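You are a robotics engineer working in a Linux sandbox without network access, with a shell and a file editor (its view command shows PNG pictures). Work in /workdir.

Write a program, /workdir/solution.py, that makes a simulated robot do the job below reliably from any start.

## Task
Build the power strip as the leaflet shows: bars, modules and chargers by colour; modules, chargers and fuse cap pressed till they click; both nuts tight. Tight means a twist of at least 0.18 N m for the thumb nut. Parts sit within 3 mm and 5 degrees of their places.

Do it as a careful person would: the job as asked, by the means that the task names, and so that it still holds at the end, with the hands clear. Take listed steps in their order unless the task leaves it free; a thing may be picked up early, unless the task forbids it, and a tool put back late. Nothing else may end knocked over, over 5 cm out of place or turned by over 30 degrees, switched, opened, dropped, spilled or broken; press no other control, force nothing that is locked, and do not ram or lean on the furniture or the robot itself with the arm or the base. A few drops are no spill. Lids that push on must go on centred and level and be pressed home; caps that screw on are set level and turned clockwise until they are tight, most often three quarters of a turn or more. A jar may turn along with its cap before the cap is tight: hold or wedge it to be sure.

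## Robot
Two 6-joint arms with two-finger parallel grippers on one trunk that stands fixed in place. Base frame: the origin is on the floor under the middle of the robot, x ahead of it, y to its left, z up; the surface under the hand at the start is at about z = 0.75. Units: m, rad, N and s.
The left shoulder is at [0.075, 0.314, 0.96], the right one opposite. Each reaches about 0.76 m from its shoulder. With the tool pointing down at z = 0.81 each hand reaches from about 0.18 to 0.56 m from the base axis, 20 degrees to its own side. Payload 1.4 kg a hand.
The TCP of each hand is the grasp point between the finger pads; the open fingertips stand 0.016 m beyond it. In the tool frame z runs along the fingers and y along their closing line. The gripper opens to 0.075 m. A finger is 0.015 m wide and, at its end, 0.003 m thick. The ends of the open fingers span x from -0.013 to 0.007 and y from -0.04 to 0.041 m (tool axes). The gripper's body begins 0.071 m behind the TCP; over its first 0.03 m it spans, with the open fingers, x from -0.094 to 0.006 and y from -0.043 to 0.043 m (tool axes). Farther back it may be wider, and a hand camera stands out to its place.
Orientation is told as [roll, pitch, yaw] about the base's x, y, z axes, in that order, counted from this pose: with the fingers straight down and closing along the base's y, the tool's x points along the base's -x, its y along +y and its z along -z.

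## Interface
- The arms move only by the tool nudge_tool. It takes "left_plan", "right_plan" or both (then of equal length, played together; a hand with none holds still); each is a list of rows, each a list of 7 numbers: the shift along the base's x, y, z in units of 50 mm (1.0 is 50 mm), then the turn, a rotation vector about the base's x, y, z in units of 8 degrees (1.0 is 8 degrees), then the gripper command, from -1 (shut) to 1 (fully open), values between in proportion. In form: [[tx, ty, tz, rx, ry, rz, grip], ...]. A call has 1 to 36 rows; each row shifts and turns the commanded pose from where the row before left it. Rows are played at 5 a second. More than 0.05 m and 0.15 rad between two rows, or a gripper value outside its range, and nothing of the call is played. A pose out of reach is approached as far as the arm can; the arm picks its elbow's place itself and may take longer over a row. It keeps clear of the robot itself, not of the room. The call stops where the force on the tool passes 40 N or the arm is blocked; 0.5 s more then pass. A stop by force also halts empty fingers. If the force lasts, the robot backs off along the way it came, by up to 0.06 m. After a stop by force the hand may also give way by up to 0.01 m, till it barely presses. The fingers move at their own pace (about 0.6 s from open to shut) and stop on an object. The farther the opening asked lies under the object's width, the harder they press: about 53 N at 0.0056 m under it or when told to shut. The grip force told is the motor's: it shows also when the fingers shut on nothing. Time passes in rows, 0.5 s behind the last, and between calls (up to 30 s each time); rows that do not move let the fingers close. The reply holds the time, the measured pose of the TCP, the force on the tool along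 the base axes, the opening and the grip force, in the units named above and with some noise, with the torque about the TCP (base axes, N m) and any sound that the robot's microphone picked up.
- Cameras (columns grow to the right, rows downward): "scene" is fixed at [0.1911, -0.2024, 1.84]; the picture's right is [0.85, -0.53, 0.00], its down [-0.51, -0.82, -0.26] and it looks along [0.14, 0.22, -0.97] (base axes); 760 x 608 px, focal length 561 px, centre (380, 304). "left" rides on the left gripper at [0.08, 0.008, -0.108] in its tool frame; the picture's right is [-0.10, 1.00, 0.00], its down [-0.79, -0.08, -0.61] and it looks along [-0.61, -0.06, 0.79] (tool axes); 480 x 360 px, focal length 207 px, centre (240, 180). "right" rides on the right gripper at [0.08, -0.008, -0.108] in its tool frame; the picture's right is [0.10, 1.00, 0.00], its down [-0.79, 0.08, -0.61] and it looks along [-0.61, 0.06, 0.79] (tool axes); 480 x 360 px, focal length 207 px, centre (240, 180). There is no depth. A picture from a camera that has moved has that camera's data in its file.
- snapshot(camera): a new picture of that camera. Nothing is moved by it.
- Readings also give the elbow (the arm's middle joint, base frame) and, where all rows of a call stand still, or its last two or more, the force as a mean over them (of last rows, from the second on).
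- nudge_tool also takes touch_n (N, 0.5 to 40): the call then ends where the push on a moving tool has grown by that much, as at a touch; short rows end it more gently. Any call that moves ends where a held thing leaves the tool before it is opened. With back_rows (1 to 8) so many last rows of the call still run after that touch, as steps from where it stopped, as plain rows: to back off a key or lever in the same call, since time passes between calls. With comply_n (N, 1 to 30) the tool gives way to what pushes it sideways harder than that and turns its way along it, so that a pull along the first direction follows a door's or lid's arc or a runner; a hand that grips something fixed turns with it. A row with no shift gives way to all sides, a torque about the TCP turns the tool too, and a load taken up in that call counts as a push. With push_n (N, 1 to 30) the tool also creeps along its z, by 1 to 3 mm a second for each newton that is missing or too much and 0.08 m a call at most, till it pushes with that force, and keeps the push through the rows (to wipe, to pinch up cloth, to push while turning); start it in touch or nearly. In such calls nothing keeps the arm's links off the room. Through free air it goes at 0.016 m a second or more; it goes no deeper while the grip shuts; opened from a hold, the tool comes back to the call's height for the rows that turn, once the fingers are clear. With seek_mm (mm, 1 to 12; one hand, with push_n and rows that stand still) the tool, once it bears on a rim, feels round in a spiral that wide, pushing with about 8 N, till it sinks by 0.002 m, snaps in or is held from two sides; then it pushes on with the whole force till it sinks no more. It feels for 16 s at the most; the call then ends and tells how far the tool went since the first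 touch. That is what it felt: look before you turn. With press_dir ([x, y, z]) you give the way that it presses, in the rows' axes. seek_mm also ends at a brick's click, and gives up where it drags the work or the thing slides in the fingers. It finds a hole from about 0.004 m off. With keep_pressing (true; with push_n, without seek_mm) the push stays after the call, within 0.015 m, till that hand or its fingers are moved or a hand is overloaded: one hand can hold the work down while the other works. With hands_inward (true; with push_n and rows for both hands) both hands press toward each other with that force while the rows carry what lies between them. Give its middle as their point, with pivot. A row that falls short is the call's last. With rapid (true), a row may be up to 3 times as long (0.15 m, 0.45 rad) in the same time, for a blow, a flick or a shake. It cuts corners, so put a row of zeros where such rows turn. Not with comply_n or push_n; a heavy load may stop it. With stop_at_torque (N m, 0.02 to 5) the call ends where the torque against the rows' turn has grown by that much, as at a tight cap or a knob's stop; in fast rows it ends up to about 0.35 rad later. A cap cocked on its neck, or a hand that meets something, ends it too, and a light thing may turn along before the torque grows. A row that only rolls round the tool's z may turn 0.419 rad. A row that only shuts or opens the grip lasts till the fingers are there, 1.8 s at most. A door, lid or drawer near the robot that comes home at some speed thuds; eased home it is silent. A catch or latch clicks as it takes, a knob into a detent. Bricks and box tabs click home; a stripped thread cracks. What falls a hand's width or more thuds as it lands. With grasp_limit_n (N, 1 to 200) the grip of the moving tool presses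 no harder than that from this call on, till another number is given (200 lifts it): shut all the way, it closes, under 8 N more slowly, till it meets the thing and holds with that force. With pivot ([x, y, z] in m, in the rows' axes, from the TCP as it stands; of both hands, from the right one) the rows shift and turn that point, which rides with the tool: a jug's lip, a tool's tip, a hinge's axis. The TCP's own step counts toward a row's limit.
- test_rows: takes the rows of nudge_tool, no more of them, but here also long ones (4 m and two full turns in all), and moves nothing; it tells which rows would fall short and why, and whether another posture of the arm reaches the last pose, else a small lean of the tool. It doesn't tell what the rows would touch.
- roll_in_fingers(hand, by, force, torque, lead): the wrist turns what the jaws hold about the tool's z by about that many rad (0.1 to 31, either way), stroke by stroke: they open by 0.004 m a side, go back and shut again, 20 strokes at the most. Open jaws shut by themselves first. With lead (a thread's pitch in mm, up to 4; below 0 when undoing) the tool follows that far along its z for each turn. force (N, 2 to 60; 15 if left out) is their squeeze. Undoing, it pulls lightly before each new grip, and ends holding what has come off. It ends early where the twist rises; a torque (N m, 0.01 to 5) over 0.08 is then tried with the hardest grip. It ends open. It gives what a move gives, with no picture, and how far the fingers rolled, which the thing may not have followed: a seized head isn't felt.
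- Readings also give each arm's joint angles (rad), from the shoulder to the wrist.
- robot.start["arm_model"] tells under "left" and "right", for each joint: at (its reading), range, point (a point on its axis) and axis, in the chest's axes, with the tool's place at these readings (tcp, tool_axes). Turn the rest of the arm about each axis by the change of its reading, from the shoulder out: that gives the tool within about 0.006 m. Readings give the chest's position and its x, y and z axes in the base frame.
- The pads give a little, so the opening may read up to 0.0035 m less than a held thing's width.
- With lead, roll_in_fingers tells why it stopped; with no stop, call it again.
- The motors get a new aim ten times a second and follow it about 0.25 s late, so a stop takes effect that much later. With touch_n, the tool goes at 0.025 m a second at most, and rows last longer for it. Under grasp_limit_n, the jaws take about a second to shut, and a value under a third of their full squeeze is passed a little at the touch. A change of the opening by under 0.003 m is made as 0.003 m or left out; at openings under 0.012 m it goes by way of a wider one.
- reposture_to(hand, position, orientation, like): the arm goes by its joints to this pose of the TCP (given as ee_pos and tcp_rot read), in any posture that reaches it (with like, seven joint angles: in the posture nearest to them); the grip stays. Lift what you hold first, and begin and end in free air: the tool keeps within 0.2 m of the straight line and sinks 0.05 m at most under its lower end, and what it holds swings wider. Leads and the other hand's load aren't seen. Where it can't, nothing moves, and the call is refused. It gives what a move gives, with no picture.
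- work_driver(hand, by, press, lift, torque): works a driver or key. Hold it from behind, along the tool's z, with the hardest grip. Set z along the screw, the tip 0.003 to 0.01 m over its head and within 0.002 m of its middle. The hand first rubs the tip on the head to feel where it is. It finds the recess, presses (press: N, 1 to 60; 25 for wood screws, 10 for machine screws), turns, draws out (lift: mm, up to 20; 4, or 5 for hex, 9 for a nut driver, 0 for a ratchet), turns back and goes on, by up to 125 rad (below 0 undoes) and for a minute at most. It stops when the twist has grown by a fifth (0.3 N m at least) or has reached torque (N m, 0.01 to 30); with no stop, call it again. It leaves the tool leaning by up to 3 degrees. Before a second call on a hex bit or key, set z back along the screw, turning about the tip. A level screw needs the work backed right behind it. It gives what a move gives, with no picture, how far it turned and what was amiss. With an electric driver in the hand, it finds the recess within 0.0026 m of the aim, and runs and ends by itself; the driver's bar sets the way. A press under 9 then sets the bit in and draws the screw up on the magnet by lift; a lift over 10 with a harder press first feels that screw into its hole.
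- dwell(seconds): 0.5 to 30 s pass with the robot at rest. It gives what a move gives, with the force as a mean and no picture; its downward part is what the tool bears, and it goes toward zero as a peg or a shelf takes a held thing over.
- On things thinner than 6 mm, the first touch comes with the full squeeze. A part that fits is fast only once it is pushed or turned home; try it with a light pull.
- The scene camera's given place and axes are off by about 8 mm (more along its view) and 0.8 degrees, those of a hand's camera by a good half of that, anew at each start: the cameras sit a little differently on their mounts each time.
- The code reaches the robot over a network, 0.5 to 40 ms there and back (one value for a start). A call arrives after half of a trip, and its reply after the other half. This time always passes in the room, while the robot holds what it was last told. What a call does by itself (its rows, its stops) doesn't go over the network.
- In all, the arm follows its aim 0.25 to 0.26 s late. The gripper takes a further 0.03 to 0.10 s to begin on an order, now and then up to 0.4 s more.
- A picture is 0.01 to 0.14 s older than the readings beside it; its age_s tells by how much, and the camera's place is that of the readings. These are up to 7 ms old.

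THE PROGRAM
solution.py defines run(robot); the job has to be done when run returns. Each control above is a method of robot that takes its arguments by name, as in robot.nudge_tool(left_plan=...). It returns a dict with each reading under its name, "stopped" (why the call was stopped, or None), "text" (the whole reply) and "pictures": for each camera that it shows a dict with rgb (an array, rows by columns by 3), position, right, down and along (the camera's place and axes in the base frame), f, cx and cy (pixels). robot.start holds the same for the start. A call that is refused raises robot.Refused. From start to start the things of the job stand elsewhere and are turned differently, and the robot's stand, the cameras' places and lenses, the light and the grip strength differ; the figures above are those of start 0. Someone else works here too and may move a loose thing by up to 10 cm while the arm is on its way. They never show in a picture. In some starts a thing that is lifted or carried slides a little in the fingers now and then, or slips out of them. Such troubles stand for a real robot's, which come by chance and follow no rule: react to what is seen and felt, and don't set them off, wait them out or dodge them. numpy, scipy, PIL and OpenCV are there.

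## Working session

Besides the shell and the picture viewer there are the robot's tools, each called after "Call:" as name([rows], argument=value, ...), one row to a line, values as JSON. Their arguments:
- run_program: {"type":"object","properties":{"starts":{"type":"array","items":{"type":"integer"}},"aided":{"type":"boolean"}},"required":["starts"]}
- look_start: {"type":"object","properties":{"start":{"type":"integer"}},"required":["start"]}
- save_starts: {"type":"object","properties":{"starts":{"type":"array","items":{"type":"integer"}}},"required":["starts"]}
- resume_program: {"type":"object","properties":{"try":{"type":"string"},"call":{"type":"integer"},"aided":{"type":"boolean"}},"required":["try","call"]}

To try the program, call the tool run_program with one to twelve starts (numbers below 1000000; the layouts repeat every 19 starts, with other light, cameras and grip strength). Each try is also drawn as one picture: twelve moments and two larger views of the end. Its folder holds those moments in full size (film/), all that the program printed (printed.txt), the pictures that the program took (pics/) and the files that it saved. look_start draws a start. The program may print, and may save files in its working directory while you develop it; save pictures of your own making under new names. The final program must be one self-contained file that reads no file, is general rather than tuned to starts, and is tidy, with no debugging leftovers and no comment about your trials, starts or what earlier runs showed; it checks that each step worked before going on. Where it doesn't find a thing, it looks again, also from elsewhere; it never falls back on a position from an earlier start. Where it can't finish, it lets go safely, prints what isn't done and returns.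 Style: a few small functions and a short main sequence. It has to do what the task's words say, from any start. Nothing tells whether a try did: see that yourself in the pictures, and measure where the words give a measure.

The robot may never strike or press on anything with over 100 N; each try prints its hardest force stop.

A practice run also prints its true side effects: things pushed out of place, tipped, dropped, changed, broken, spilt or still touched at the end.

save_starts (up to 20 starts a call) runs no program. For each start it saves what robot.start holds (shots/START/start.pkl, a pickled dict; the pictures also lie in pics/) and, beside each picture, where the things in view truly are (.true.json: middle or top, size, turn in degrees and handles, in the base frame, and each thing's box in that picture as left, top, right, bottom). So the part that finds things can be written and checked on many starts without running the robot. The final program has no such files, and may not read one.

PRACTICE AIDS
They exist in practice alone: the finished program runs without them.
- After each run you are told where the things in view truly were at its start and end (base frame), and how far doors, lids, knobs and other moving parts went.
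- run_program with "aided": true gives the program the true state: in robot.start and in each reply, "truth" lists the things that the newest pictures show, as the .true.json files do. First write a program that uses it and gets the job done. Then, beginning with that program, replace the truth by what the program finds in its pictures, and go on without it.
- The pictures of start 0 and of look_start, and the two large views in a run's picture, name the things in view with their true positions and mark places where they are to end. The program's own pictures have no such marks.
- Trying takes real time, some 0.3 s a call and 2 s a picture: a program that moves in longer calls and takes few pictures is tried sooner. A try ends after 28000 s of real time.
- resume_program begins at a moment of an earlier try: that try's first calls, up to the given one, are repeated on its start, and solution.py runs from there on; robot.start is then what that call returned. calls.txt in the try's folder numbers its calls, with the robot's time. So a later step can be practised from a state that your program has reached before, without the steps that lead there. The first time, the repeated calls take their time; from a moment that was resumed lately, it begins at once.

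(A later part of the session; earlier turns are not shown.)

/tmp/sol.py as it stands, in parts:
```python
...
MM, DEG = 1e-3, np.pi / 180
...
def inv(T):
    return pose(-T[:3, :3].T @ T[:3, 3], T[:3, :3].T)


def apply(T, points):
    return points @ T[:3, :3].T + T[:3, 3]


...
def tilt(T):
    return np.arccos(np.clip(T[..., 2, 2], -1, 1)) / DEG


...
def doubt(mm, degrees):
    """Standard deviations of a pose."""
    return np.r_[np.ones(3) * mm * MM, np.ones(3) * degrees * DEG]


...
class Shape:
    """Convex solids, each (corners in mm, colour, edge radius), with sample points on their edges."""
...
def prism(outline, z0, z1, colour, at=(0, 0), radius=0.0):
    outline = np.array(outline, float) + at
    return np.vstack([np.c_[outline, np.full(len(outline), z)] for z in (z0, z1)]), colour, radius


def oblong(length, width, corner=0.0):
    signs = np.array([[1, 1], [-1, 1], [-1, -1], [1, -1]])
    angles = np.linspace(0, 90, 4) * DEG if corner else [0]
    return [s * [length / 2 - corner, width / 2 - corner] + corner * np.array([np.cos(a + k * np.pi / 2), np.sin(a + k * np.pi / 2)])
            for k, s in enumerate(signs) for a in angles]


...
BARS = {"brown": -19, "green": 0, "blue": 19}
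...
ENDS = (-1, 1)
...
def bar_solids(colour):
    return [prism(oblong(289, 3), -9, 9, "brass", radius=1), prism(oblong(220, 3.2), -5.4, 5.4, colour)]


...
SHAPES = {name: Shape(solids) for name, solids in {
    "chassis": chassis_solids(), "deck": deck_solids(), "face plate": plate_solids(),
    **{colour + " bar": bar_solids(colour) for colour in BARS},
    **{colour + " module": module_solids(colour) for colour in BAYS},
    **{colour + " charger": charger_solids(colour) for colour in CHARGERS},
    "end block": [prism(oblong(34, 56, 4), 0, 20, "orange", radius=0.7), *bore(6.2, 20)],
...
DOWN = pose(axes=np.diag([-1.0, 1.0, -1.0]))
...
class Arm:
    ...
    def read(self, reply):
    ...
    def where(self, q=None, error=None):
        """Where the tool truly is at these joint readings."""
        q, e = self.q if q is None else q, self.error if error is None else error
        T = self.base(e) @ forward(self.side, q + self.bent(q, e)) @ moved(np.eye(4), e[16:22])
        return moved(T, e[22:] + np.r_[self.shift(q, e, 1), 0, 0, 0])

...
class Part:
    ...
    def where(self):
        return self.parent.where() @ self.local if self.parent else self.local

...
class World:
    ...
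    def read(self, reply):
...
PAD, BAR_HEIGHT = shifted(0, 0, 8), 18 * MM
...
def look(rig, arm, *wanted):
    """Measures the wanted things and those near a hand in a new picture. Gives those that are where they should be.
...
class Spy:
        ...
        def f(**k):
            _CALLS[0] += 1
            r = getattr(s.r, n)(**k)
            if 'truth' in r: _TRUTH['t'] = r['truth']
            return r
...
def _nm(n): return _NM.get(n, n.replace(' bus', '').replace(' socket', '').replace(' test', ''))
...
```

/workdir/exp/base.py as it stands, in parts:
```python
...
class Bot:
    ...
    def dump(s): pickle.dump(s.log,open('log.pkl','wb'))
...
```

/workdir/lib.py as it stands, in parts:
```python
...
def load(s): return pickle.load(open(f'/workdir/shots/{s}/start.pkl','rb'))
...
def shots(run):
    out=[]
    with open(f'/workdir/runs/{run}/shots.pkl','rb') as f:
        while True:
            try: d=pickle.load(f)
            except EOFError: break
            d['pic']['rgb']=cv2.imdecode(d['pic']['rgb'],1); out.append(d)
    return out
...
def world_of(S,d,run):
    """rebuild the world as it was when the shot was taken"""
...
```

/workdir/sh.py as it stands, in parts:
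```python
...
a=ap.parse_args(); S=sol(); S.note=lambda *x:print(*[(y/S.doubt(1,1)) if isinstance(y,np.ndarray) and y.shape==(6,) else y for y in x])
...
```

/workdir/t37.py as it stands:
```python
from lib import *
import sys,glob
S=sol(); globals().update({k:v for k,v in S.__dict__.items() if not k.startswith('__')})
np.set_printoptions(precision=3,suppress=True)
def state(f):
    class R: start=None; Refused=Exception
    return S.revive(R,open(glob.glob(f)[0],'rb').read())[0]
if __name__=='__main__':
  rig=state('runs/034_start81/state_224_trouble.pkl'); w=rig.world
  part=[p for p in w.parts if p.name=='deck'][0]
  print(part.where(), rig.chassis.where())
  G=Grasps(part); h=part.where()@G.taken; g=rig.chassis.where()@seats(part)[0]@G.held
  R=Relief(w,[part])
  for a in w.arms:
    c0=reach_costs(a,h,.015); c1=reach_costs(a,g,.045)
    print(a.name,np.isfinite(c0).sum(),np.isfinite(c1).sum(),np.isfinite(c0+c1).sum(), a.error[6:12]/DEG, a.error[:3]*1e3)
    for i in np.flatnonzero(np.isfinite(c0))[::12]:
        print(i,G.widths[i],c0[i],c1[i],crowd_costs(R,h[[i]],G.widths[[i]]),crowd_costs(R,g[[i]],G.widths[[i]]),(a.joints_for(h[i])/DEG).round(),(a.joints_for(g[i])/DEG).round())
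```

View /workdir/v/a.png

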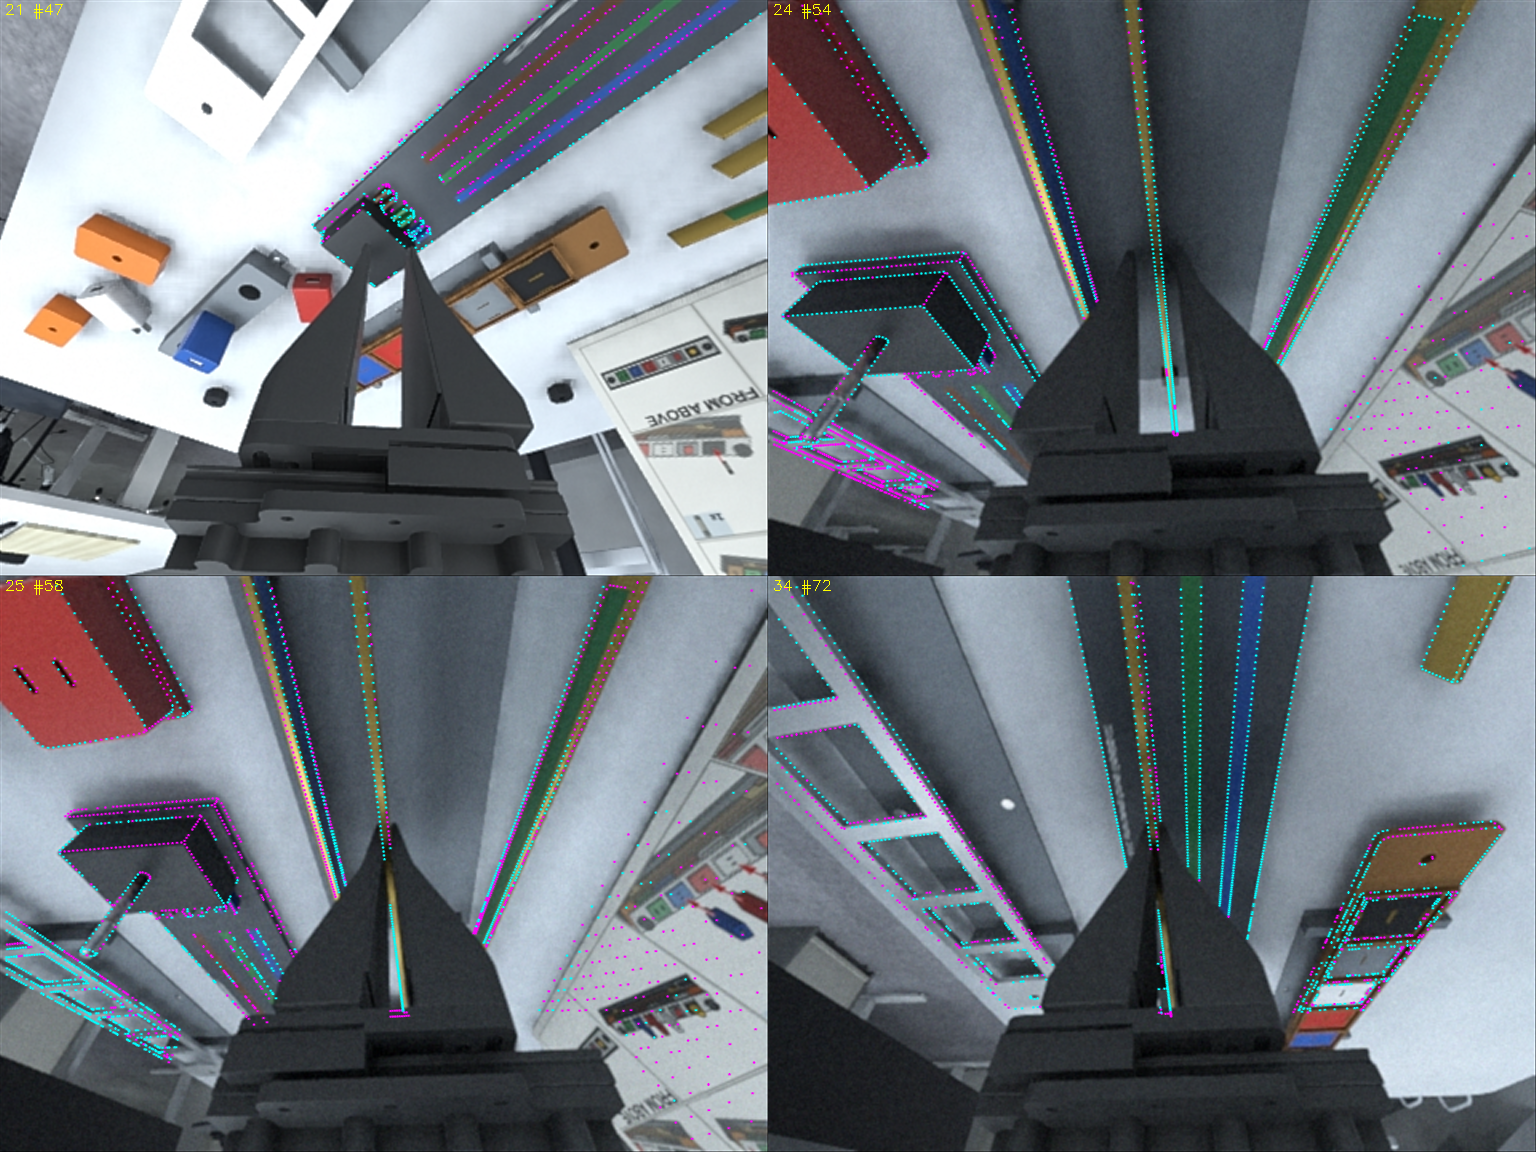

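```bash
cd /workdir && export OMP_NUM_THREADS=1 && python3 sh.py 054_start226 26 35 -s 4 -c 240,60,430,180 -k 2 && cp v/a.png v/b.png && python3 sh.py 054_start226 26 35 -s 4 -c 240,60,430,180 -k 2 -n && python3 -c "
import cv2,numpy as np
cv2.imwrite('v/a.png',np.vstack([cv2.imread('v/b.png'),cv2.imread('v/a.png')]))"; ./st 054_start226 'install brown' 1000 '^see|shot|route|KEEP|^#' 100 | grep "True\|TROUBLE\|PRESSED" | head -60
```

```text
 off 22.8 [-0.6 -1.5 30. -0.2 0. -0.1] [-0. 0.] True [1.9 -3.4 -1.1]
 off 23.6 [-0.8 -0.9 30.5 -0.5 0.1 0. ] [0.1 -0.4] True [-1.4 2.9 -0.8]
 off 23.9 [0. -0.1 28.3 -0.3 0.3 -0.1] [0.5 0.4] True [-0.2 1. -0.5]
 off 24.1 [-1.3 -0.1 30.1 -0.2 0.2 0.1] [-1. -0.1] True [-0.4 1.5 -0.4]
 off 24.2 [0.1 0.2 30.6 -0.2 0.1 0.1] [1. -0.4] True [3.8 -4.3 -1.2]
 off 24.2 [-1.8 -0.9 26.5 -0.6 0.5 -0.3] [-0.3 0.8] True [-1.1 0.9 -0.4]
 off 25.0 [-3.2 -1.9 30. -0.3 0.7 0.2] [-0.7 -0.8] True [-1.3 0.9 -0.9]
 off 24.9 [0.7 -1.8 28.2 -0.1 0.4 -0.3] [1.5 0.3] True [-1.2 1.7 -1.7]
 off 26.0 [-2.2 0.5 30.5 0. 0.2 -0.2] [-1.6 0.4] True [-1.1 0.3 0. ]
 off 25.7 [-0.5 0.3 30.7 0.2 0.1 -0.2] [0.8 -1. ] True [-1.5 1.6 -1.1]
 off 26.8 [-3.1 -3.2 29.6 -0.3 0.8 -0.3] [0.6 1.1] True [-1.4 0.9 -0.1]
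 off 26.9 [-2.6 -2.2 29.2 -0.3 0.2 0. ] [-1.7 -0.6] True [-1.3 0.6 -0.8]
 off 12.2 [-1.6 -4.2 18.6 -0. 0.5 0.3] [2.1 -0.3] True [-0.6 2.2 0.7]
 off 9.6 [-3.8 -2.9 14.6 0.5 0.2 -0.4] [-1.3 1.1] True [-0.8 0.6 0.4]
TROUBLE brown bar: it does not go in
 off 17.9 [-2.3 -0.1 20.7 0. 0.2 -0.2] [-0. 0.] True [-1.3 1.5 -0.2]
 off 19.1 [-1.5 -1.9 22.6 0.1 0.3 -0. ] [0.1 -0.5] True [-0.3 1. -0.5]
 off 18.9 [-0.5 -1.5 21.7 -0.2 0.1 -0.2] [0.8 0.6] True [-0.9 2.3 -0.7]
 off 19.2 [-3. -1.7 20.7 -0.3 0.2 0. ] [-1.5 -0.2] True [1.6 -1.9 0. ]
 off 19.3 [-0.1 -2.3 24.8 0. 0. 0.1] [1.5 -0.5] True [-0.1 1. -1. ]
 off 19.7 [-2.8 -1.5 26.9 0.4 -0.3 -0.5] [-0.5 1.1] True [-2. 0. -1.]
 off 20.9 [-3.1 -3.9 21.4 -0.3 0.3 -0.1] [-1. -1.1] True [2.7 -2.9 -1.7]
 off 8.9 [-1.2 -4.5 20.3 0.2 -0.4 0.5] [2.2 0.5] True [-0.5 0.7 0. ]
 off 12.0 [-4.1 -5.5 17.8 0.1 0. -0.5] [-2.8 0.5] True [-0.7 -0.2 -0.1]
 off 11.2 [-3.1 -6.8 16.1 0.4 0. -0.4] [1.3 -1.4] True [1. -1.8 -1.9]
PRESSED False 5 [-1.4 -5.9 -1. -0.4 -2. -0.4]
TROUBLE brown bar: it has missed its clips
 off 8.9 [-3.8 -3.5 12.2 -0.3 0.2 -0. ] [-0. 0.] True [0.2 0.1 -1.3]
 off 6.1 [-1.4 -2.4 14.7 0.5 -0.3 0.2] [0.1 -0.6] True [-0.7 1.9 -0.1]
 off 10.9 [-3.9 -5.5 14.9 -0.1 0.1 -0.3] [1.1 0.7] True [0.4 -0.9 -0.2]
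 off 11.8 [-4.3 -5.1 18.4 0.1 -0.4 -0.3] [-2.4 -0.2] True [-0.5 0. -0.8]
 off 12.7 [-4.4 -4.2 18.2 0.4 -1.1 0.3] [2.2 -0.7] True [-0.1 -0.4 -0.9]
 off 16.9 [2.8 -4.5 23. 0.4 -3. -0.5] [-0.9 1.4] True [-0.7 -1.6 -0.9]
 off 15.2 [-4.4 -3.7 15.8 -0.2 0.5 -0.3] [-1.1 -1.4] True [0.2 -0.4 -1.4]
 off 15.0 [0.4 -2.9 22.6 0.2 -0.6 0.1] [2.5 0.6] True [-0.4 0.3 -0.7]
 off 13.5 [-6.6 -2. 16. -0.3 0.4 -0. ] [-2.6 0.7] True [0.6 -1.2 -1.4]
 off 13.4 [-2.2 -2.7 24.9 0.3 -0.4 0.4] [1.3 -1.7] True [-0.8 1.8 -0.7]
 off 13.5 [-8.2 -8.2 17.8 -0.6 0.8 -0.1] [1.1 1.9] True [0.3 -1.3 -0.7]
 off 14.2 [-10.1 -5.9 21.1 -0.3 0.1 -0. ] [-2.9 -1.1] True [1.9 -2.2 -1.7]
 off 20.5 [6.5 2.2 18.8 2.3 -3.2 0. ] [3.9 -0.5] True [0.7 0.1 -1.2]
 off 20.9 [-7.8 -2.7 24.9 -0.1 0.3 -0.3] [-2.1 1.9] True [0.8 -0.5 -0.8]
TROUBLE brown bar: it does not go in
 off 8.8 [-14.5 -12.2 8.7 -0.7 0.9 -0.1] [-0. 0.] True [1.2 -0.9 -0.7]
PRESSED False 5 [-8. -11.5 -5.1 -1.1 -1. 0.1]
TROUBLE brown bar: it has missed its clips
 off 19.0 [-2.4 -4.4 21.4 -0.4 0.1 -0.1] [-0. 0.] True [1.3 -0.6 -0.8]
 off 17.9 [-4.4 -5.8 15.4 -0.3 1.3 -0.7] [0.1 -0.8] True [0.8 -1.1 -1.2]
 off 17.7 [2.5 -0.8 27.6 0.6 -0.9 -0. ] [1.4 0.9] True [-0.5 0.9 -0.3]
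 off 17.6 [-4.1 -3.4 16. -0.4 1. -0.1] [-2.8 -0.2] True [1. -1.9 -0.6]
 off 18.9 [2.5 -2.5 25. 0.1 -0.3 0.2] [2.7 -0.9] True [0. 0.1 -1.7]
PRESSED False 5 [3.5 0.5 1.5 0.1 -1.2 -0.3]
 off 4.2 [2.8 0.7 6.6 0.2 -1.1 -0.4] [-1.1 1.8] True [-0.5 -0.6 -0.6]
 off 13.2 [3.2 2. 16. 0.6 -1.8 0.1] [-1.9 -1.8] True [-0.5 -0.1 -2.2]
 off 15.4 [0.2 -1.4 23. 0.5 -0.5 -0.1] [4. 0.7] True [-0.6 0.1 0.3]
 off 15.1 [-2. -2.5 17. -0.2 0.2 -0.4] [-4.2 0.9] True [0.1 -2.2 -0.9]
 off 15.4 [1.6 -0.7 20.9 0.2 -0.1 0.3] [1.8 -2.3] True [-1.7 3.3 -0.3]
 off 15.6 [2.6 -0.3 23.3 -0. -0.6 -0.7] [1.6 2.5] True [-0.8 0.5 -1.4]
 off 14.1 [-4.1 -0.2 19.5 -0.1 -0.1 0.2] [-4.1 -1.3] True [1.6 -0.9 -1. ]
 off 13.8 [2.7 -1.7 23.6 0.3 -0.6 0.2] [4.8 -0.7] True [-1.4 1.4 -0.9]
 off 12.8 [-3. -1.5 20.1 0.3 -0.1 -0.8] [-3.8 2.5] True [-1.9 3.9 -0.7]
```

View /workdir/v/a.png

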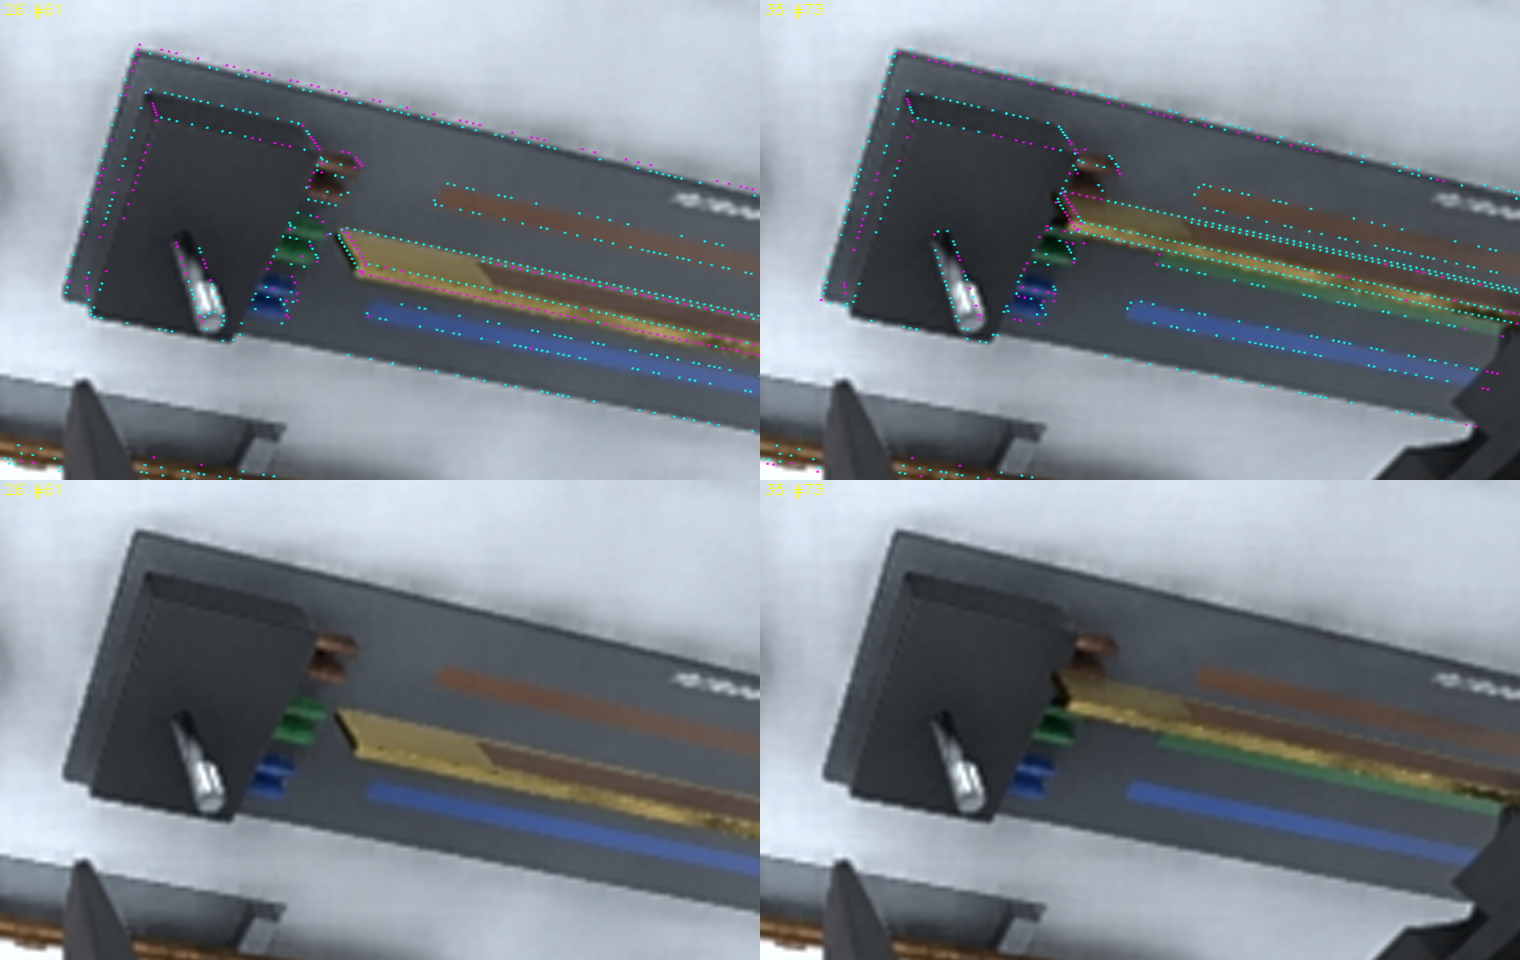

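```bash
cd /workdir && cat > t81.py <<'E'
import glob,re,numpy as np,collections
n=0; out=collections.Counter()
for d in sorted(glob.glob('runs/0[345][0-9]_start*')):
    r=int(d[5:8])
    if r not in (38,39,42,45,47,52,53,54): continue
    try: L=open(d+'/log.txt').read().split('\n')
    except: continue
    cur=None; ev=[]; arm='?'; prev=None
    for l in L:
        if l.startswith('====='):
            cur=l.split()[2] if 'bar' in l else None; ev=[]
        elif cur and l.startswith('#') and ' at [' in l: arm=l.split()[2]
        elif cur and l.startswith('  off') and ('True' in l or 'False' in l):
            h=float(l.split()[1]); v=[float(x) for x in l[l.index('[')+1:l.index(']')].split()]
            if 'True' in l: ev.append('%s%d(%.1f,%.1f)'%(arm,h,prev[0],prev[4]) if h>15 else '%d'%h)
            prev=v
        elif cur and (l.startswith('PLACED') or l.startswith('TROUBLE')):
            n+=1; out[cur,len(ev)>0]+=1
            if ev: print(d[5:],'L%d'%(int(d.split('start')[1])%19),cur,' '.join(ev[:7]), 'T' if l.startswith('T') else '')
            if l.startswith('T') and ev: cur=None
            ev=[]
print(n,out)
E
python3 t81.py
```

```text
038_start116 L2 green l21(1.2,-0.8) 
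038_start117 L3 green 2 
038_start124 L10 brown l21(2.0,-0.8) l16(-1.7,0.2) 
038_start127 L13 brown l22(3.0,-0.6) 
038_start127 L13 green l22(3.4,-0.7) l18(-0.7,0.6) l22(3.0,-0.9) 
038_start129 L15 green l20(2.2,-0.8) 11 10 11 12 13 l15(3.2,-0.9) T
038_start131 L17 brown l20(3.1,-0.9) 
039_start143 L10 brown l21(2.5,-0.5) 
039_start143 L10 blue l17(3.2,-1.2) 
039_start144 L11 brown l22(2.5,-0.6) 
039_start148 L15 green l21(2.6,-1.1) l17(-2.2,1.1) 
039_start150 L17 brown 5 10 l16(-3.1,1.8) l28(-3.7,2.3) l23(5.1,-1.1) l24(4.2,-0.9) l24(2.0,-1.0) 
042_start190 L0 blue l22(-1.7,0.7) l18(3.2,-0.8) 
042_start191 L1 green 7 7 6 7 7 7 6 T
042_start191 L1 blue 8 
042_start193 L3 brown l21(2.6,-0.9) 
042_start195 L5 brown 11 
042_start195 L5 blue l19(2.6,-0.8) l19(-0.2,-0.1) 
045_start201 L11 blue l20(-0.9,0.2) 
045_start202 L12 green l21(2.3,-0.7) 
045_start204 L14 brown l23(2.7,-0.8) l23(3.5,-1.0) l22(1.9,-0.7) l22(3.7,-1.0) 
045_start205 L15 blue l16(2.0,-0.6) l18(1.3,-0.8) 
047_start214 L5 brown 11 11 11 
047_start214 L5 green l24(2.0,-0.7) 12 
047_start216 L7 brown l17(1.9,-0.8) 
047_start217 L8 green l21(2.7,-0.7) 
047_start218 L9 brown l20(0.9,-0.6) l17(-1.4,0.8) l20(2.3,-0.9) 9 
047_start218 L9 green l20(2.9,-0.9) l20(2.3,-0.7) 
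047_start219 L10 brown l20(1.2,-0.4) 
047_start219 L10 green l20(2.2,-0.8) l19(0.9,-0.3) 
052_start136 L3 green r18(-2.2,0.6) r17(-2.4,0.9) r18(-2.0,0.7) 7 
053_start136 L3 green r18(-2.4,0.9) r18(-2.1,0.8) r18(-1.1,0.7) 8 
053_start212 L3 green r19(-1.8,1.0) 
053_start60 L3 green r17(-1.1,0.7) r18(-0.9,0.7) 
054_start220 L11 brown l22(1.8,-1.0) 1 1 1 2 1 2 T
054_start221 L12 brown l20(2.3,-0.7) 
054_start223 L14 brown l21(2.2,-0.9) 
054_start223 L14 blue 8 
054_start224 L15 brown 11 
054_start225 L16 brown l20(3.2,-1.0) l20(1.9,-0.8) 
054_start226 L17 brown l22(3.1,-0.8) l23(4.0,-0.9) l23(2.4,-0.7) l24(3.0,-0.9) l24(2.5,-1.1) l24(4.4,-0.9) l25(1.4,-0.8) T
054_start228 L0 green 9 9 
054_start229 L1 blue l19(-1.2,0.2) 
226 Counter({('green', False): 82, ('blue', False): 55, ('brown', False): 46, ('brown', True): 19, ('green', True): 16, ('blue', True): 8})
```

```bash
cd /workdir && cat src/b_shape.py src/c_parts.py; cat t73.py; sed -n '/^def light/,$p' lib.py
```

```text
# ---------------------------------------------------------------- shapes

class Shape:
    """Convex solids, each (corners in mm, colour, edge radius), with sample points on their edges."""

    def __init__(self, solids, spacing=2.0, least=1):
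        self.solids = [corners * MM for corners, _, _ in solids]
        self.corners, self.body = np.vstack(self.solids), max(self.solids, key=lambda solid: np.ptp(solid, axis=0).prod())
        self.colours = np.array([COLOURS[colour] for _, colour, _ in solids])
        self.matt = np.array([colour not in ("chrome", "brass", "hole") for _, colour, _ in solids])
        planes, rows, self.first, offset = [], [], [], 0
        for index, (corners, colour, radius) in enumerate(solids):
            hull = ConvexHull(corners * MM)
            printed = np.ptp(corners, axis=0).min() < 0.15
            self.first.append(sum(map(len, planes)))
            planes.append(np.unique(hull.equations.round(7), axis=0))
            for a, b in {(a, b) for a, near in enumerate(hull.neighbors) for b in near if a < b}:
                na, nb = hull.equations[a, :3], hull.equations[b, :3]
                i, j = np.intersect1d(hull.simplices[a], hull.simplices[b])
                if na @ nb > 0.9999 or colour == "shade" or (colour == "gleam" and corners[i, 0] == corners[j, 0]) or (printed and i < len(corners) / 2):
                    continue
                count = int(max(least, round(size(corners[i] - corners[j]) / spacing)))
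                rows += [[offset + i, offset + j, (k + 0.5) / count, index, radius * MM, *na, *nb] for k in range(count)]
            offset += len(corners)
        self.planes = np.vstack(planes).astype(np.float32)
        rows = np.array(rows)
        self.ends, self.part = rows[:, :2].astype(int), rows[:, 2:3]
        start, end = self.corners[self.ends.T]
        self.points, self.tangents = start + (end - start) * self.part, unit(end - start)
        self.owner, self.radius = rows[:, 3].astype(int), rows[:, 4:5]
        self.faces, self.lines = rows[:, 5:].reshape(-1, 2, 3), self.ends @ [len(self.corners), 1]
        self.low, self.high = self.corners.min(0), self.corners.max(0)
        self.middle = np.average([solid.mean(0) for solid in self.solids], 0, [np.ptp(solid, axis=0).prod() for solid in self.solids])

    def cast(self, T, rays):
        """Depth and solid first met by each camera ray, with the shape at T in the camera's frame."""
        normals = self.planes[:, :3] @ T[:3, :3].T.astype(np.float32)
        height = (normals @ T[:3, 3] - self.planes[:, 3]).astype(np.float32)
        slope = normals @ rays.T.astype(np.float32) + np.float32(1e-12)
        depth = height[:, None] / slope
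        enter = np.maximum.reduceat(np.where(slope < 0, depth, 0), self.first)
        leave = np.minimum.reduceat(np.where(slope > 0, depth, 9), self.first)
        enter[(enter >= leave) | (enter <= 0)] = 9
        return enter.min(0), enter.argmin(0)


def prism(outline, z0, z1, colour, at=(0, 0), radius=0.0):
    outline = np.array(outline, float) + at
    return np.vstack([np.c_[outline, np.full(len(outline), z)] for z in (z0, z1)]), colour, radius


def oblong(length, width, corner=0.0):
    signs = np.array([[1, 1], [-1, 1], [-1, -1], [1, -1]])
    angles = np.linspace(0, 90, 4) * DEG if corner else [0]
    return [s * [length / 2 - corner, width / 2 - corner] + corner * np.array([np.cos(a + k * np.pi / 2), np.sin(a + k * np.pi / 2)])
            for k, s in enumerate(signs) for a in angles]


def disc(diameter, sides=16):
    angles = np.arange(sides) * 2 * np.pi / sides
    return np.c_[np.cos(angles), np.sin(angles)] * diameter / 2


def decal(outline, z, colour, at=(0, 0)):
    return prism(outline, z, z + 0.1, colour, at)


def bore(diameter, height):
    return [decal(disc(diameter, 12), height, "hole"), prism(disc(diameter, 12), 0, -0.1, "hole")]


COLOURS = {
    "slate": (0.43, 0.44, 0.45), "black": (0.24, 0.24, 0.25), "hole": (0.05, 0.05, 0.05), "grey": (0.60, 0.61, 0.63),
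    "silver": (0.95, 0.96, 0.97), "white": (1.05, 1.05, 1.05), "brown": (0.50, 0.33, 0.23), "green": (0.28, 0.60, 0.35),
    "blue": (0.26, 0.43, 0.79), "red": (0.86, 0.29, 0.26), "tan": (0.66, 0.46, 0.29), "brass": (0.64, 0.53, 0.26),
    "orange": (1.06, 0.62, 0.30), "yellow": (0.91, 0.73, 0.22), "chrome": (0.7, 0.7, 0.7), "paper": (0.8, 0.8, 0.76),
    "gleam": (0.58, 0.50, 0.27), "shade": (0.18, 0.18, 0.15), "ochre": (0.50, 0.38, 0.08)}
BARS = {"brown": -19, "green": 0, "blue": 19}
BAYS = {"black": -125, "grey": -75, "white": -25, "red": 25, "blue": 75, "green": 125}
CHARGERS = ("white", "red", "blue")
ENDS = (-1, 1)
STUD, STUD_TOP = 172, 69


def chassis_solids():
    solids = [prism(oblong(390, 74), 2, 8, "slate")]
    for end in ENDS:
        solids += [prism(oblong(43.5, 57.5), 8, 28, "black", (end * 168.2, 0)),
                   prism(disc(5.1, 12), 28, STUD_TOP, "chrome", (end * STUD, 0))]
    for colour, y in BARS.items():
        solids.append(decal(oblong(200, 6.2), 8, colour, (0, y)))
        solids += [prism(oblong(12, 3), 8, 19, colour, (end * 135.3, y + side * 3.8)) for end in ENDS for side in ENDS]
    return solids


def bar_solids(colour):
    return [prism(oblong(289, 3), -9, 9, "brass", radius=1), prism(oblong(220, 3.2), -5.4, 5.4, colour)]


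def deck_solids():
    solids = [prism(oblong(380, 56, 4), 0, 5, "tan")]
    for end in ENDS:
        solids += [decal(disc(6.2, 12), 5, "hole", (end * STUD, 0)), prism(oblong(299, 2), 5, 9, "tan", (0, end * 23.5)),
                   prism(oblong(2, 45), 5, 9, "tan", (end * 148.5, 0))]
    solids += [prism(oblong(5, 45), 5, 9, "tan", (x, 0)) for x in range(-100, 101, 50)]
    return solids + [decal(oblong(42.5, 42.5), 5, colour, (x, 0)) for colour, x in BAYS.items()]


def module_solids(colour):
    labels = [decal(oblong(15, 4.4), 28, "grey", (0, 16.1 * end)) for end in ENDS]
    tops = {"black": [prism(disc(13.6), 28, 32, "black"), decal(disc(7.4, 12), 32, "hole"), *labels],
            "grey": [prism(oblong(15.6, 23.7), 28, 30.5, "red")],
            "green": [decal(oblong(4.6, 12.4), 28, "hole", (8 * end, 0)) for end in ENDS]}
    slots = [decal(oblong(7, 2.4), 28, "hole", (0, 6.35 * end)) for end in ENDS]
    body = [prism(oblong(44, 44), 0, 8, colour, radius=0.5), prism(oblong(40, 40, 3), 8, 28, colour, radius=0.5)]
    return body + tops.get(colour, slots)


def plate_solids():
    solids = [prism(oblong(8.7, 41.3), 0, 4, "silver", (x, 0)) for x in range(-100, 101, 50)]
    for end in ENDS:
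        outline = [p for p in oblong(380, 58, 4) if p[0] * end > 0] + [(end * 145.65, side * 29) for side in ENDS]
        solids += [prism(outline, 0, 4, "silver"), decal(disc(6.2, 12), 4, "slate", (end * STUD, 0)),
                   prism(oblong(291.3, 8.35), 0, 4, "silver", (0, end * 24.825))]
    return solids


def nut_solids():
    return [prism(disc(28.8, 8), 3.3, 17, "black"), prism(disc(16), 0, 3.3, "brass"), *bore(6.2, 17)]


def fuse_solids(caps):
    return [prism(disc(6, 12), 6, 26, "paper"), prism(disc(6.3, 12), 0, 6, caps), prism(disc(6.3, 12), 26, 32, caps)]


def charger_solids(colour):
    blades = [prism(oblong(6.3, 1.5), -16, 0, "chrome", (0, 6.35 * end)) for end in ENDS]
    return [prism(oblong(22, 33, 4), 0, 44, colour, radius=1.5), decal(oblong(5, 12.5), 44, "hole"), *blades]


def holder_solids(length, width, height, holes):
    tabs = [prism(oblong(12, 14), 0, 2, "grey", (end * (length / 2 + 6), 0)) for end in ENDS]
    return [prism(oblong(length, width, 4), 0, height, "grey"), *tabs] + [decal(disc(17), height, "black", (x, 0)) for x in holes]


def finger_solids(side):
    rings = [[(x, side * y, z) for x in xy[:2] for y in xy[2:]] for z, *xy in FINGER_LEVELS]
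    return [(np.array(a + b), "black", 0) for a, b in zip(rings, rings[1:])]


# Levels of a finger: z, then x of its far and near edge, then y of its inner and outer face.
FINGER_LEVELS = np.array([(-69, -72, 5, 4, 25.3), (-51.3, -65, 6.9, 3.3, 23.8), (-12.1, -29, 6.5, 0.9, 7.6), (15, -4.2, 6.3, 0.2, 2.7)])
SHAPES = {name: Shape(solids) for name, solids in {
    "chassis": chassis_solids(), "deck": deck_solids(), "face plate": plate_solids(),
    **{colour + " bar": bar_solids(colour) for colour in BARS},
    **{colour + " module": module_solids(colour) for colour in BAYS},
    **{colour + " charger": charger_solids(colour) for colour in CHARGERS},
    "end block": [prism(oblong(34, 56, 4), 0, 20, "orange", radius=0.7), *bore(6.2, 20)],
    "thumb nut": nut_solids(),
    "fuse": fuse_solids("chrome"),
    "fuse cap": [prism(disc(20.3, 24), 0, 24, "yellow", radius=0.5), prism(disc(14), 0, -0.1, "ochre")],
    "leaflet foot": [prism(oblong(3, 428), 0, 3, "grey", (x, 0)) for x in (-4, 4)],
    "fuse holder": holder_solids(30, 26, 12, []), "charger holder": holder_solids(174, 40, 20, [-58, 0, 58])}.items()}
SHAPES["leaflet"] = Shape([prism(oblong(200 - x, 422), 1.73 * x, 1.73 * x + 9, "paper", (100 + x / 2, 0)) for x in range(0, 176, 5)], 20)
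# Over the dark chassis, a bar shows only by its gleaming edge.
SHADED_BAR = Shape([prism(oblong(289, 3), -9, 9, "shade")] + [prism(oblong(289, 3), 9 * end, 9.1 * end, "gleam") for end in ENDS], 4, 12)
# Against the table, the caps of the fuse look dark.
FALLEN_FUSE = Shape(fuse_solids("slate"), 1.5)
# What is left standing where the deck and the plate lay.
STAND = prism(oblong(236, 80), -12, 4, "grey")[0] * MM
FINGERS = {side: Shape(finger_solids(side)) for side in ENDS}
PALM = Shape([prism(oblong(100, 90), -125, -66, "black", (-44, 0))])
CHEST = Shape([prism(oblong(326, 900), 820, 880, "black")], 20)
FINGER_OUTLINE = np.array([(-44.8, 2.1, -29.1), (-16.7, 0.2, 1.2), (-4.2, 0.2, 15.05), (6.05, 0.33, 15), (6.3, 2.73, 14.95),
                           (6.5, 7.63, -12.2), (6.9, 23.75, -51.4), (4.1, 25.3, -66.5)]) * MM


from t37 import *
run=sys.argv[1]; name=sys.argv[2]; sh=shots(run)
for i in map(int,sys.argv[3:]):
    d=sh[i]; w,arm,v=world_of(S,d,run)
    p=[p for p in w.parts if p.name==name][0]; c=[p for p in w.parts if p.name=='chassis'][0]
    t={t['name']:t for t in d['truth'] or []}
    b=[v for k,v in t.items() if S._nm(k)==name]; 
    est=apply(p.where(),(p.shape.low+p.shape.high)/2); ce=apply(c.where(),(c.shape.low+c.shape.high)/2)
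    zs=apply(p.where(),p.shape.corners)[:,2]
    print(i,d['arm'],(est*1e3).round(1),(zs.min()*1e3).round(1),(zs.max()*1e3).round(1),round(heading(p.where()[:3,0]),1),'true',b and (b[0]['centre'],b[0]['foot_top_z'],b[0]['yaw']),'chassis',(ce*1e3).round(1))
def light(run):
    out=[]
    with open(f'/workdir/runs/{run}/shots.pkl','rb') as f:
        while True:
            try: d=pickle.load(f)
            except EOFError: break
            del d['pic'],d['cov']; out.append(d)
    return out
```

```bash
cd /workdir && export OMP_NUM_THREADS=1 && cat > t82.py <<'E'
from t37 import *
import os
S.note=lambda *a:None
def some(run,calls):
    out={}
    with open(f'/workdir/runs/{run}/shots.pkl','rb') as f:
        while True:
            try: d=pickle.load(f)
            except EOFError: break
            if d['call'] in calls: d['pic']['rgb']=cv2.imdecode(d['pic']['rgb'],1); out[d['call']]=d
            if d['call']>max(calls): break
    return out
cases=[]
for d in sorted(glob.glob('runs/0[345][0-9]_start*')):
    if int(d[5:8]) not in (38,39,42,45,47,52,53,54) or not os.path.exists(d+'/shots.pkl'): continue
    cs={}
    for c in BARS:
        n=sorted(int(f.split('state_')[1].split('_')[0]) for f in glob.glob(d+'/state_*_over_%s_bar.pkl'%c))
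        if n: cs[c]=n[0]
    if not cs: continue
    sh=some(d[5:],[n+k for n in cs.values() for k in (1,2)])
    for c,n in cs.items():
        if n+1 in sh and n+2 in sh: cases.append((d[5:],c,sh[n+1],sh[n+2]))
pickle.dump(cases,open('/tmp/barcases.pkl','wb')); print(len(cases))
E
python3 t82.py
cat > t83.py <<'E'
from t37 import *
S.note=lambda *a:None
cases=pickle.load(open('/tmp/barcases.pkl','rb'))
M={'old':{c:SHAPES[c+' bar'] for c in BARS},'cap':{c:Shape(bar_solids(c)+[prism(oblong(0.2,3),-9,9,'shade',(144.5*e,0)) for e in ENDS]) for c in BARS}}
R=[]
for run,c,a,b in cases:
    row=[]
    for m in M:
        w,eye,v=world_of(S,a,run); p=[p for p in w.parts if p.name==c+' bar'][0]; ch=[p for p in w.parts if p.name=='chassis'][0]; p.shape=M[m][c]; p.measured_in=p.parent
        u=ch.where()[:3,0]*np.sign(ch.where()[1,0])*eye.side
        if m=='old': row.append((p.where()-ch.where())[:3,3]@u*1e3)
        class Rg: world=w; view=staticmethod(lambda arm:v); chassis=ch; other=staticmethod(lambda arm:w.arms[arm.side>0])
        look(Rg,eye,p,ch)
        row.append((p.where()-ch.where())[:3,3]@u*1e3)
    t={S._nm(t['name']):t for s in (a,b) for t in s['truth'] or []}
    row.append((np.array(t[c+' bar']['centre'])-t['chassis']['centre'])@u*1e3 if c+' bar' in t and 'chassis' in t else np.nan)
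    R.append(row)
    if run[:3]=='054' and c=='brown': print(run,c,np.round(row,1))
R=np.array(R); ok=np.isfinite(R[:,-1])
print(ok.sum()); E=R[ok,-1:]-R[ok,:-1]; print('true-est toward watcher mean',E.mean(0),'sd',E.std(0),'max',np.abs(E).max(0)); print((R[:,2]-R[:,1]).mean())
E
time python3 t83.py
```

```text
184
054_start220 brown [-3.5 -5.4 -3.8  nan]
054_start221 brown [-0.9 -2.  -0.7  nan]
054_start222 brown [-2.6 -2.7 -1.2  nan]
054_start223 brown [-1.8 -1.5 -0.4  nan]
054_start224 brown [-1.5 -2.6 -1.5  nan]
054_start225 brown [ 0.4 -2.6 -1.3  nan]
054_start226 brown [-0.9 -1.3 -0.1  nan]
054_start227 brown [-0.8 -1.3 -0.   nan]
054_start228 brown [0.6 0.9 1.9 nan]
054_start229 brown [-3.2 -3.3 -2.4  nan]
71
true-est toward watcher mean [ 0.54   0.451 -0.468] sd [1.409 0.885 1.   ] max [4.358 4.276 4.276]
0.9951591669787744
real	1m34.582s
user	1m33.580s
sys	0m3.103s
```

```bash
cd /workdir && export OMP_NUM_THREADS=1 && cat > t80.py <<'E'
from t37 import *
for f in sorted(glob.glob('runs/054_start226/state_*'),key=lambda f:int(f.split('state_')[1].split('_')[0]))[1:8]:
    rig=state(f); a=rig.arms[0]; p=a.held
    print(f[20:], 'trim', (a.trim/doubt(1,1)).round(1), 'q', (a.q/DEG).round(), 'pad in bar', (apply(inv(p.local),PAD[:3,3])*1e3).round(1), 'pitch', tilt(a.where()@DOWN).round(1))
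E
python3 t80.py; ./st 054_start226 '^#19[0-9] ' 70 '^see|shot|route|KEEP' 130; python3 sh.py 054_start226 128 129 136 137 -s 1.6 -k 2
```

```text
ate_60_over_brown_bar.pkl trim [-0.3 -1.1  0.2 -0.1  0.  -0. ] q [-53.  59.  52.  61.  -6. -32.] pad in bar [-0.6 -0.2  1.1] pitch 5.4
ate_248_trouble.pkl trim [-0.6 -4.2  1.3  0.1 -0.3 -0.2] q [-53.  79.  19.  80.  -4. -31.] pad in bar [-0.  -0.2  0.1] pitch 1.4
ate_252_over_brown_bar.pkl trim [ 0.1 -3.3  2.9 -0.1 -0.2  0.2] q [-53.  59.  51.  61.  -9. -33.] pad in bar [0.1 0.  1.1] pitch 7.5
ate_420_trouble.pkl trim [ 0.5 -1.1  4.6  0.1 -0.   0.7] q [-53.  76.  28.  74.  -6. -32.] pad in bar [-5.6  1.1  3.5] pitch 3.6
ate_424_over_brown_bar.pkl trim [ 1.3 -1.6  5.4 -0.1 -0.2  0.8] q [-52.  67.  36.  71.  -9. -32.] pad in bar [-6.2  0.9 -2.9] pitch 6.0
ate_708_trouble.pkl trim [-10.   11.8   8.9   3.    2.1   0.5] q [-51.  74.  28.  83.  -3. -32.] pad in bar [ 0.2  0.8 -1.2] pitch 8.7
ate_713_over_brown_bar.pkl trim [ -4.9 -11.3  -2.6  -4.9   1.3  -0.4] q [-51.  71.  26.  83.  -3. -33.] pad in bar [0.3 0.3 3.3] pitch 3.2
#191 205.4 l 3 at [369.6 -84.3 800.2] lag [-1. 3. -1.6] F [2. -0.8 1.4] w 2.5
 off 26.4 [2.8 0.6 24.9 0.5 -0.5 -0.1] [0.8 -1. ] False [2. -0.8 1.4]
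#194 206.9 l 3 at [369.3 -84.2 800. ] lag [-1.3 3. -4.1] F [1.3 -0.9 0.8] w 2.5
 off 26.6 [2.7 0.2 24.7 0.3 -0.7 -0.1] [0.8 -1. ] False [1.3 -0.9 0.8]
#197 208.4 l 3 at [365.7 -79. 805. ] lag [1.7 0.4 -0.3] F [-1.4 0.9 -0.1] w 2.5
 off 26.8 [-3.1 -3.2 29.6 -0.3 0.8 -0.3] [0.6 1.1] True [-1.4 0.9 -0.1]
#200 209.9 l 3 at [367.8 -83.7 801.2] lag [0.4 1. 0.3] F [-0.5 -0.2 -2. ] w 2.5
 off 31.8 [1.9 -1.3 25.9 -0.2 -0.3 0.2] [0.6 1.1] False [-0.5 -0.2 -2. ]
#203 211.5 l 3 at [369.5 -84.3 801.5] lag [0.5 3.1 -2.9] F [2.4 -1.4 0.8] w 2.5
 off 26.8 [2.5 0.4 26.3 0.3 -0.5 -0.1] [0.6 1.1] False [2.4 -1.4 0.8]
#206 212.9 l 3 at [369.2 -84.1 799.6] lag [-0.5 3.8 -5.8] F [-0.9 1. 0.3] w 2.5
 off 27.0 [2.3 0.1 24.3 0.2 -0.6 -0.1] [0.6 1.1] False [-0.9 1. 0.3]
#209 214.5 l 3 at [366.8 -79.5 804.4] lag [-0.3 1.4 1. ] F [-1.3 0.6 -0.8] w 2.5
 off 26.9 [-2.6 -2.2 29.2 -0.3 0.2 0. ] [-1.7 -0.6] True [-1.3 0.6 -0.8]
#212 216.0 l 3 at [367.6 -77.8 794.2] lag [2.5 -1.3 5.6] F [1.1 -1.2 -0.4] w 2.5
 off 29.7 [-4.4 -1.2 18.9 -0.4 0.6 0.1] [-1.8 -0.6] False [1.1 -1.2 -0.4]
#215 217.5 l 3 at [367.9 -79.1 792.4] lag [0.9 -1.7 2. ] F [0.5 0.6 -0.8] w 2.5
 off 20.3 [-3.1 -1. 17.2 -0.1 0.4 0. ] [-1.8 -0.6] False [0.5 0.6 -0.8]
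#218 219.0 l 3 at [367.8 -78.9 790.9] lag [0.8 -2.6 0.9] F [-1. 2.4 -1.3] w 2.5
 off 18.3 [-3.3 -1.2 15.7 -0.2 0.4 -0.1] [-1.7 -0.6] False [-1. 2.4 -1.3]
#221 220.6 l 3 at [367.6 -79.3 789.9] lag [-0.3 -1.9 -2.5] F [-0.1 0.6 -0.1] w 2.5
 off 16.8 [-3. -1.3 14.7 -0.1 0.5 -0. ] [-1.8 -0.6] False [-0.1 0.6 -0.1]
#224 222.1 l 3 at [367.2 -79.6 785.9] lag [-0.4 -3.3 1.2] F [-0.1 -0.9 -1.5] w 2.5
 off 16.2 [-2.8 -1.7 10.7 -0.2 0.7 -0. ] [-1.7 -0.6] False [-0.1 -0.9 -1.5]
#227 223.6 l 3 at [367.2 -79.2 787. ] lag [-0.5 -3.7 -0.9] F [-1. 2.1 -0.9] w 2.5
 off 12.2 [-3.2 -1.7 11.8 -0.2 0.7 0.2] [-1.8 -0.6] False [-1. 2.1 -0.9]
#230 225.2 l 3 at [367.3 -79.3 786.2] lag [-0.2 -4.1 -2.1] F [2.6 -1.9 -0.9] w 2.5
 off 13.3 [-3.1 -1.7 11.1 -0.2 0.5 -0.1] [-1.8 -0.6] False [2.6 -1.9 -0.9]
#233 226.8 l 3 at [364.8 -81. 793.8] lag [-0.1 -5.6 2.3] F [-0.6 2.2 0.7] w 2.5
 off 12.2 [-1.6 -4.2 18.6 -0. 0.5 0.3] [2.1 -0.3] True [-0.6 2.2 0.7]
#236 228.3 l 3 at [366.1 -80.1 787.1] lag [-2.2 -4.5 -0.2] F [0.8 0.6 -0.9] w 2.5
 off 19.3 [-2.6 -2.7 12. 0.1 0.6 0.1] [2.1 -0.2] False [0.8 0.6 -0.9]
#239 229.8 l 3 at [364.7 -80.3 784.7] lag [-0.7 -6.6 -1.9] F [-0.6 1.6 -0.6] w 2.5
 off 13.0 [-2.5 -4.1 9.6 0.4 0.7 0.4] [2.1 -0.2] False [-0.6 1.6 -0.6]
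#242 231.3 l 3 at [366.2 -80.6 785. ] lag [-4.1 -5.7 -6.3] F [0.5 1.3 0.8] w 2.5
 off 11.3 [-2.2 -2.5 9.9 0.5 0.5 -0.1] [2.1 -0.2] False [0.5 1.3 0.8]
#245 232.9 l 3 at [366.2 -79.8 783.8] lag [-5.1 -7.4 -8.6] F [0.6 2.5 1.5] w 2.5 felt [3.7 8.3 3. 0.6 -0.3 -0.4]
 off 10.7 [-3. -2.4 8.7 0.5 0.5 -0. ] [2.1 -0.3] False [0.6 2.5 1.5]
#248 234.4 l 3 at [365.7 -79.1 789.7] lag [-1.9 -3.2 2.3] F [-0.8 0.6 0.4] w 2.5
 off 9.6 [-3.8 -2.9 14.6 0.5 0.2 -0.4] [-1.3 1.1] True [-0.8 0.6 0.4]
TROUBLE brown bar: it does not go in
#250 237.8 r 13 at [259.9 -478.9 947.6] lag [-2.6 -1. 2.5] F [0. 0.2 -0.9] w 19.9
#251 242.4 l 20 at [365.8 -83. 817.5] lag [-0. -1.5 0.3] F [0.1 -0.8 -0.3] w 2.5
#252 245.9 r 14 at [389.6 -300.3 893. ] lag [0.4 0.3 -2.7] F [-1.6 0.1 -0.4] w 19.9
#257 247.9 l 3 at [372.7 -82.6 814. ] lag [-2.4 -3.9 3.1] F [0.4 -0.7 -0.4] w 2.5
 off 47.4 [-0.6 4.3 31.9 0.7 -0.3 0.2] [0. -0.] False [0.4 -0.7 -0.4]
#260 249.5 l 3 at [368.8 -85.8 811.9] lag [-2. -2.1 -0.5] F [-2.1 5.1 -1.3] w 2.5
 off 35.0 [2.2 0.2 30.1 0.4 -0.3 0. ] [0. 0.] False [-2.1 5.1 -1.3]
#263 251.1 l 3 at [367.2 -84.7 805.1] lag [-0.6 -2.6 2.3] F [0.1 -1.2 -1. ] w 2.5
 off 30.8 [0.9 -1.4 23.5 -0.1 0.1 -0.4] [0. 0.] False [0.1 -1.2 -1. ]
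#266 252.6 l 3 at [366.6 -84.3 799.2] lag [1.4 -1.7 4.6] F [1.1 -0.6 -1.2] w 2.5
 off 24.6 [0.3 -2.1 17.9 -0.3 0.3 0.1] [0. 0.] False [1.1 -0.6 -1.2]
#269 254.2 l 3 at [369.2 -86.7 797. ] lag [0.4 0.7 0. ] F [0.6 -2.4 -1.2] w 2.5
 off 18.1 [2.9 0.6 15.8 0.3 -0.7 -0.4] [0. 0.] False [0.6 -2.4 -1.2]
#272 255.7 l 3 at [369.2 -87. 795.9] lag [-0.5 3.2 -6.2] F [0.7 -0.8 1.8] w 2.5
 off 18.4 [3.2 0.6 14.9 0.4 -0.9 -0.3] [0. -0.] False [0.7 -0.8 1.8]
#275 257.3 l 3 at [368.3 -82.2 801.4] lag [2. -2.3 1.3] F [-1.3 1.5 -0.2] w 2.5
 off 17.9 [-2.3 -0.1 20.7 0. 0.2 -0.2] [-0. 0.] True [-1.3 1.5 -0.2]
#278 258.8 l 3 at [368.9 -85.6 799.8] lag [-0.2 -1.4 -0.5] F [-0.8 1.5 -1. ] w 2.5
 off 20.7 [1.1 0.4 19.3 0.2 -0.1 0. ] [-0. 0.] False [-0.8 1.5 -1. ]
#281 260.4 l 3 at [370.7 -87.7 797. ] lag [-2.2 -0. -0.8] F [2.3 -1.2 0.6] w 2.5
 off 19.9 [3.3 2.2 16.5 0.4 -1. 0.1] [-0. 0.] False [2.3 -1.2 0.6]
#284 261.9 l 3 at [366.4 -83.6 802.8] lag [-2. -2.9 1. ] F [-0.3 1. -0.5] w 2.5
 off 19.1 [-1.5 -1.9 22.6 0.1 0.3 -0. ] [0.1 -0.5] True [-0.3 1. -0.5]
#287 263.4 l 3 at [366.5 -85.4 799.2] lag [-0.4 -3.7 3.9] F [1.5 -0.9 -1.2] w 2.5
 off 23.3 [0.4 -1.9 19.1 -0.1 0.1 0.3] [0.1 -0.5] False [1.5 -0.9 -1.2]
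#290 264.9 l 3 at [367.8 -86.4 797.1] lag [0.9 -1.8 2.5] F [1.5 -2.3 0.2] w 2.5
 off 19.9 [1.5 -0.6 17. -0.1 -0.5 -0.2] [0.1 -0.5] False [1.5 -2.3 0.2]
#293 266.4 l 3 at [367.2 -87.2 796.6] lag [1.1 0.7 -2.2] F [1.5 -1.2 1. ] w 2.5
 off 18.2 [2.3 -1.2 16.5 -0. -0.6 -0.2] [0.1 -0.5] False [1.5 -1.2 1. ]
```

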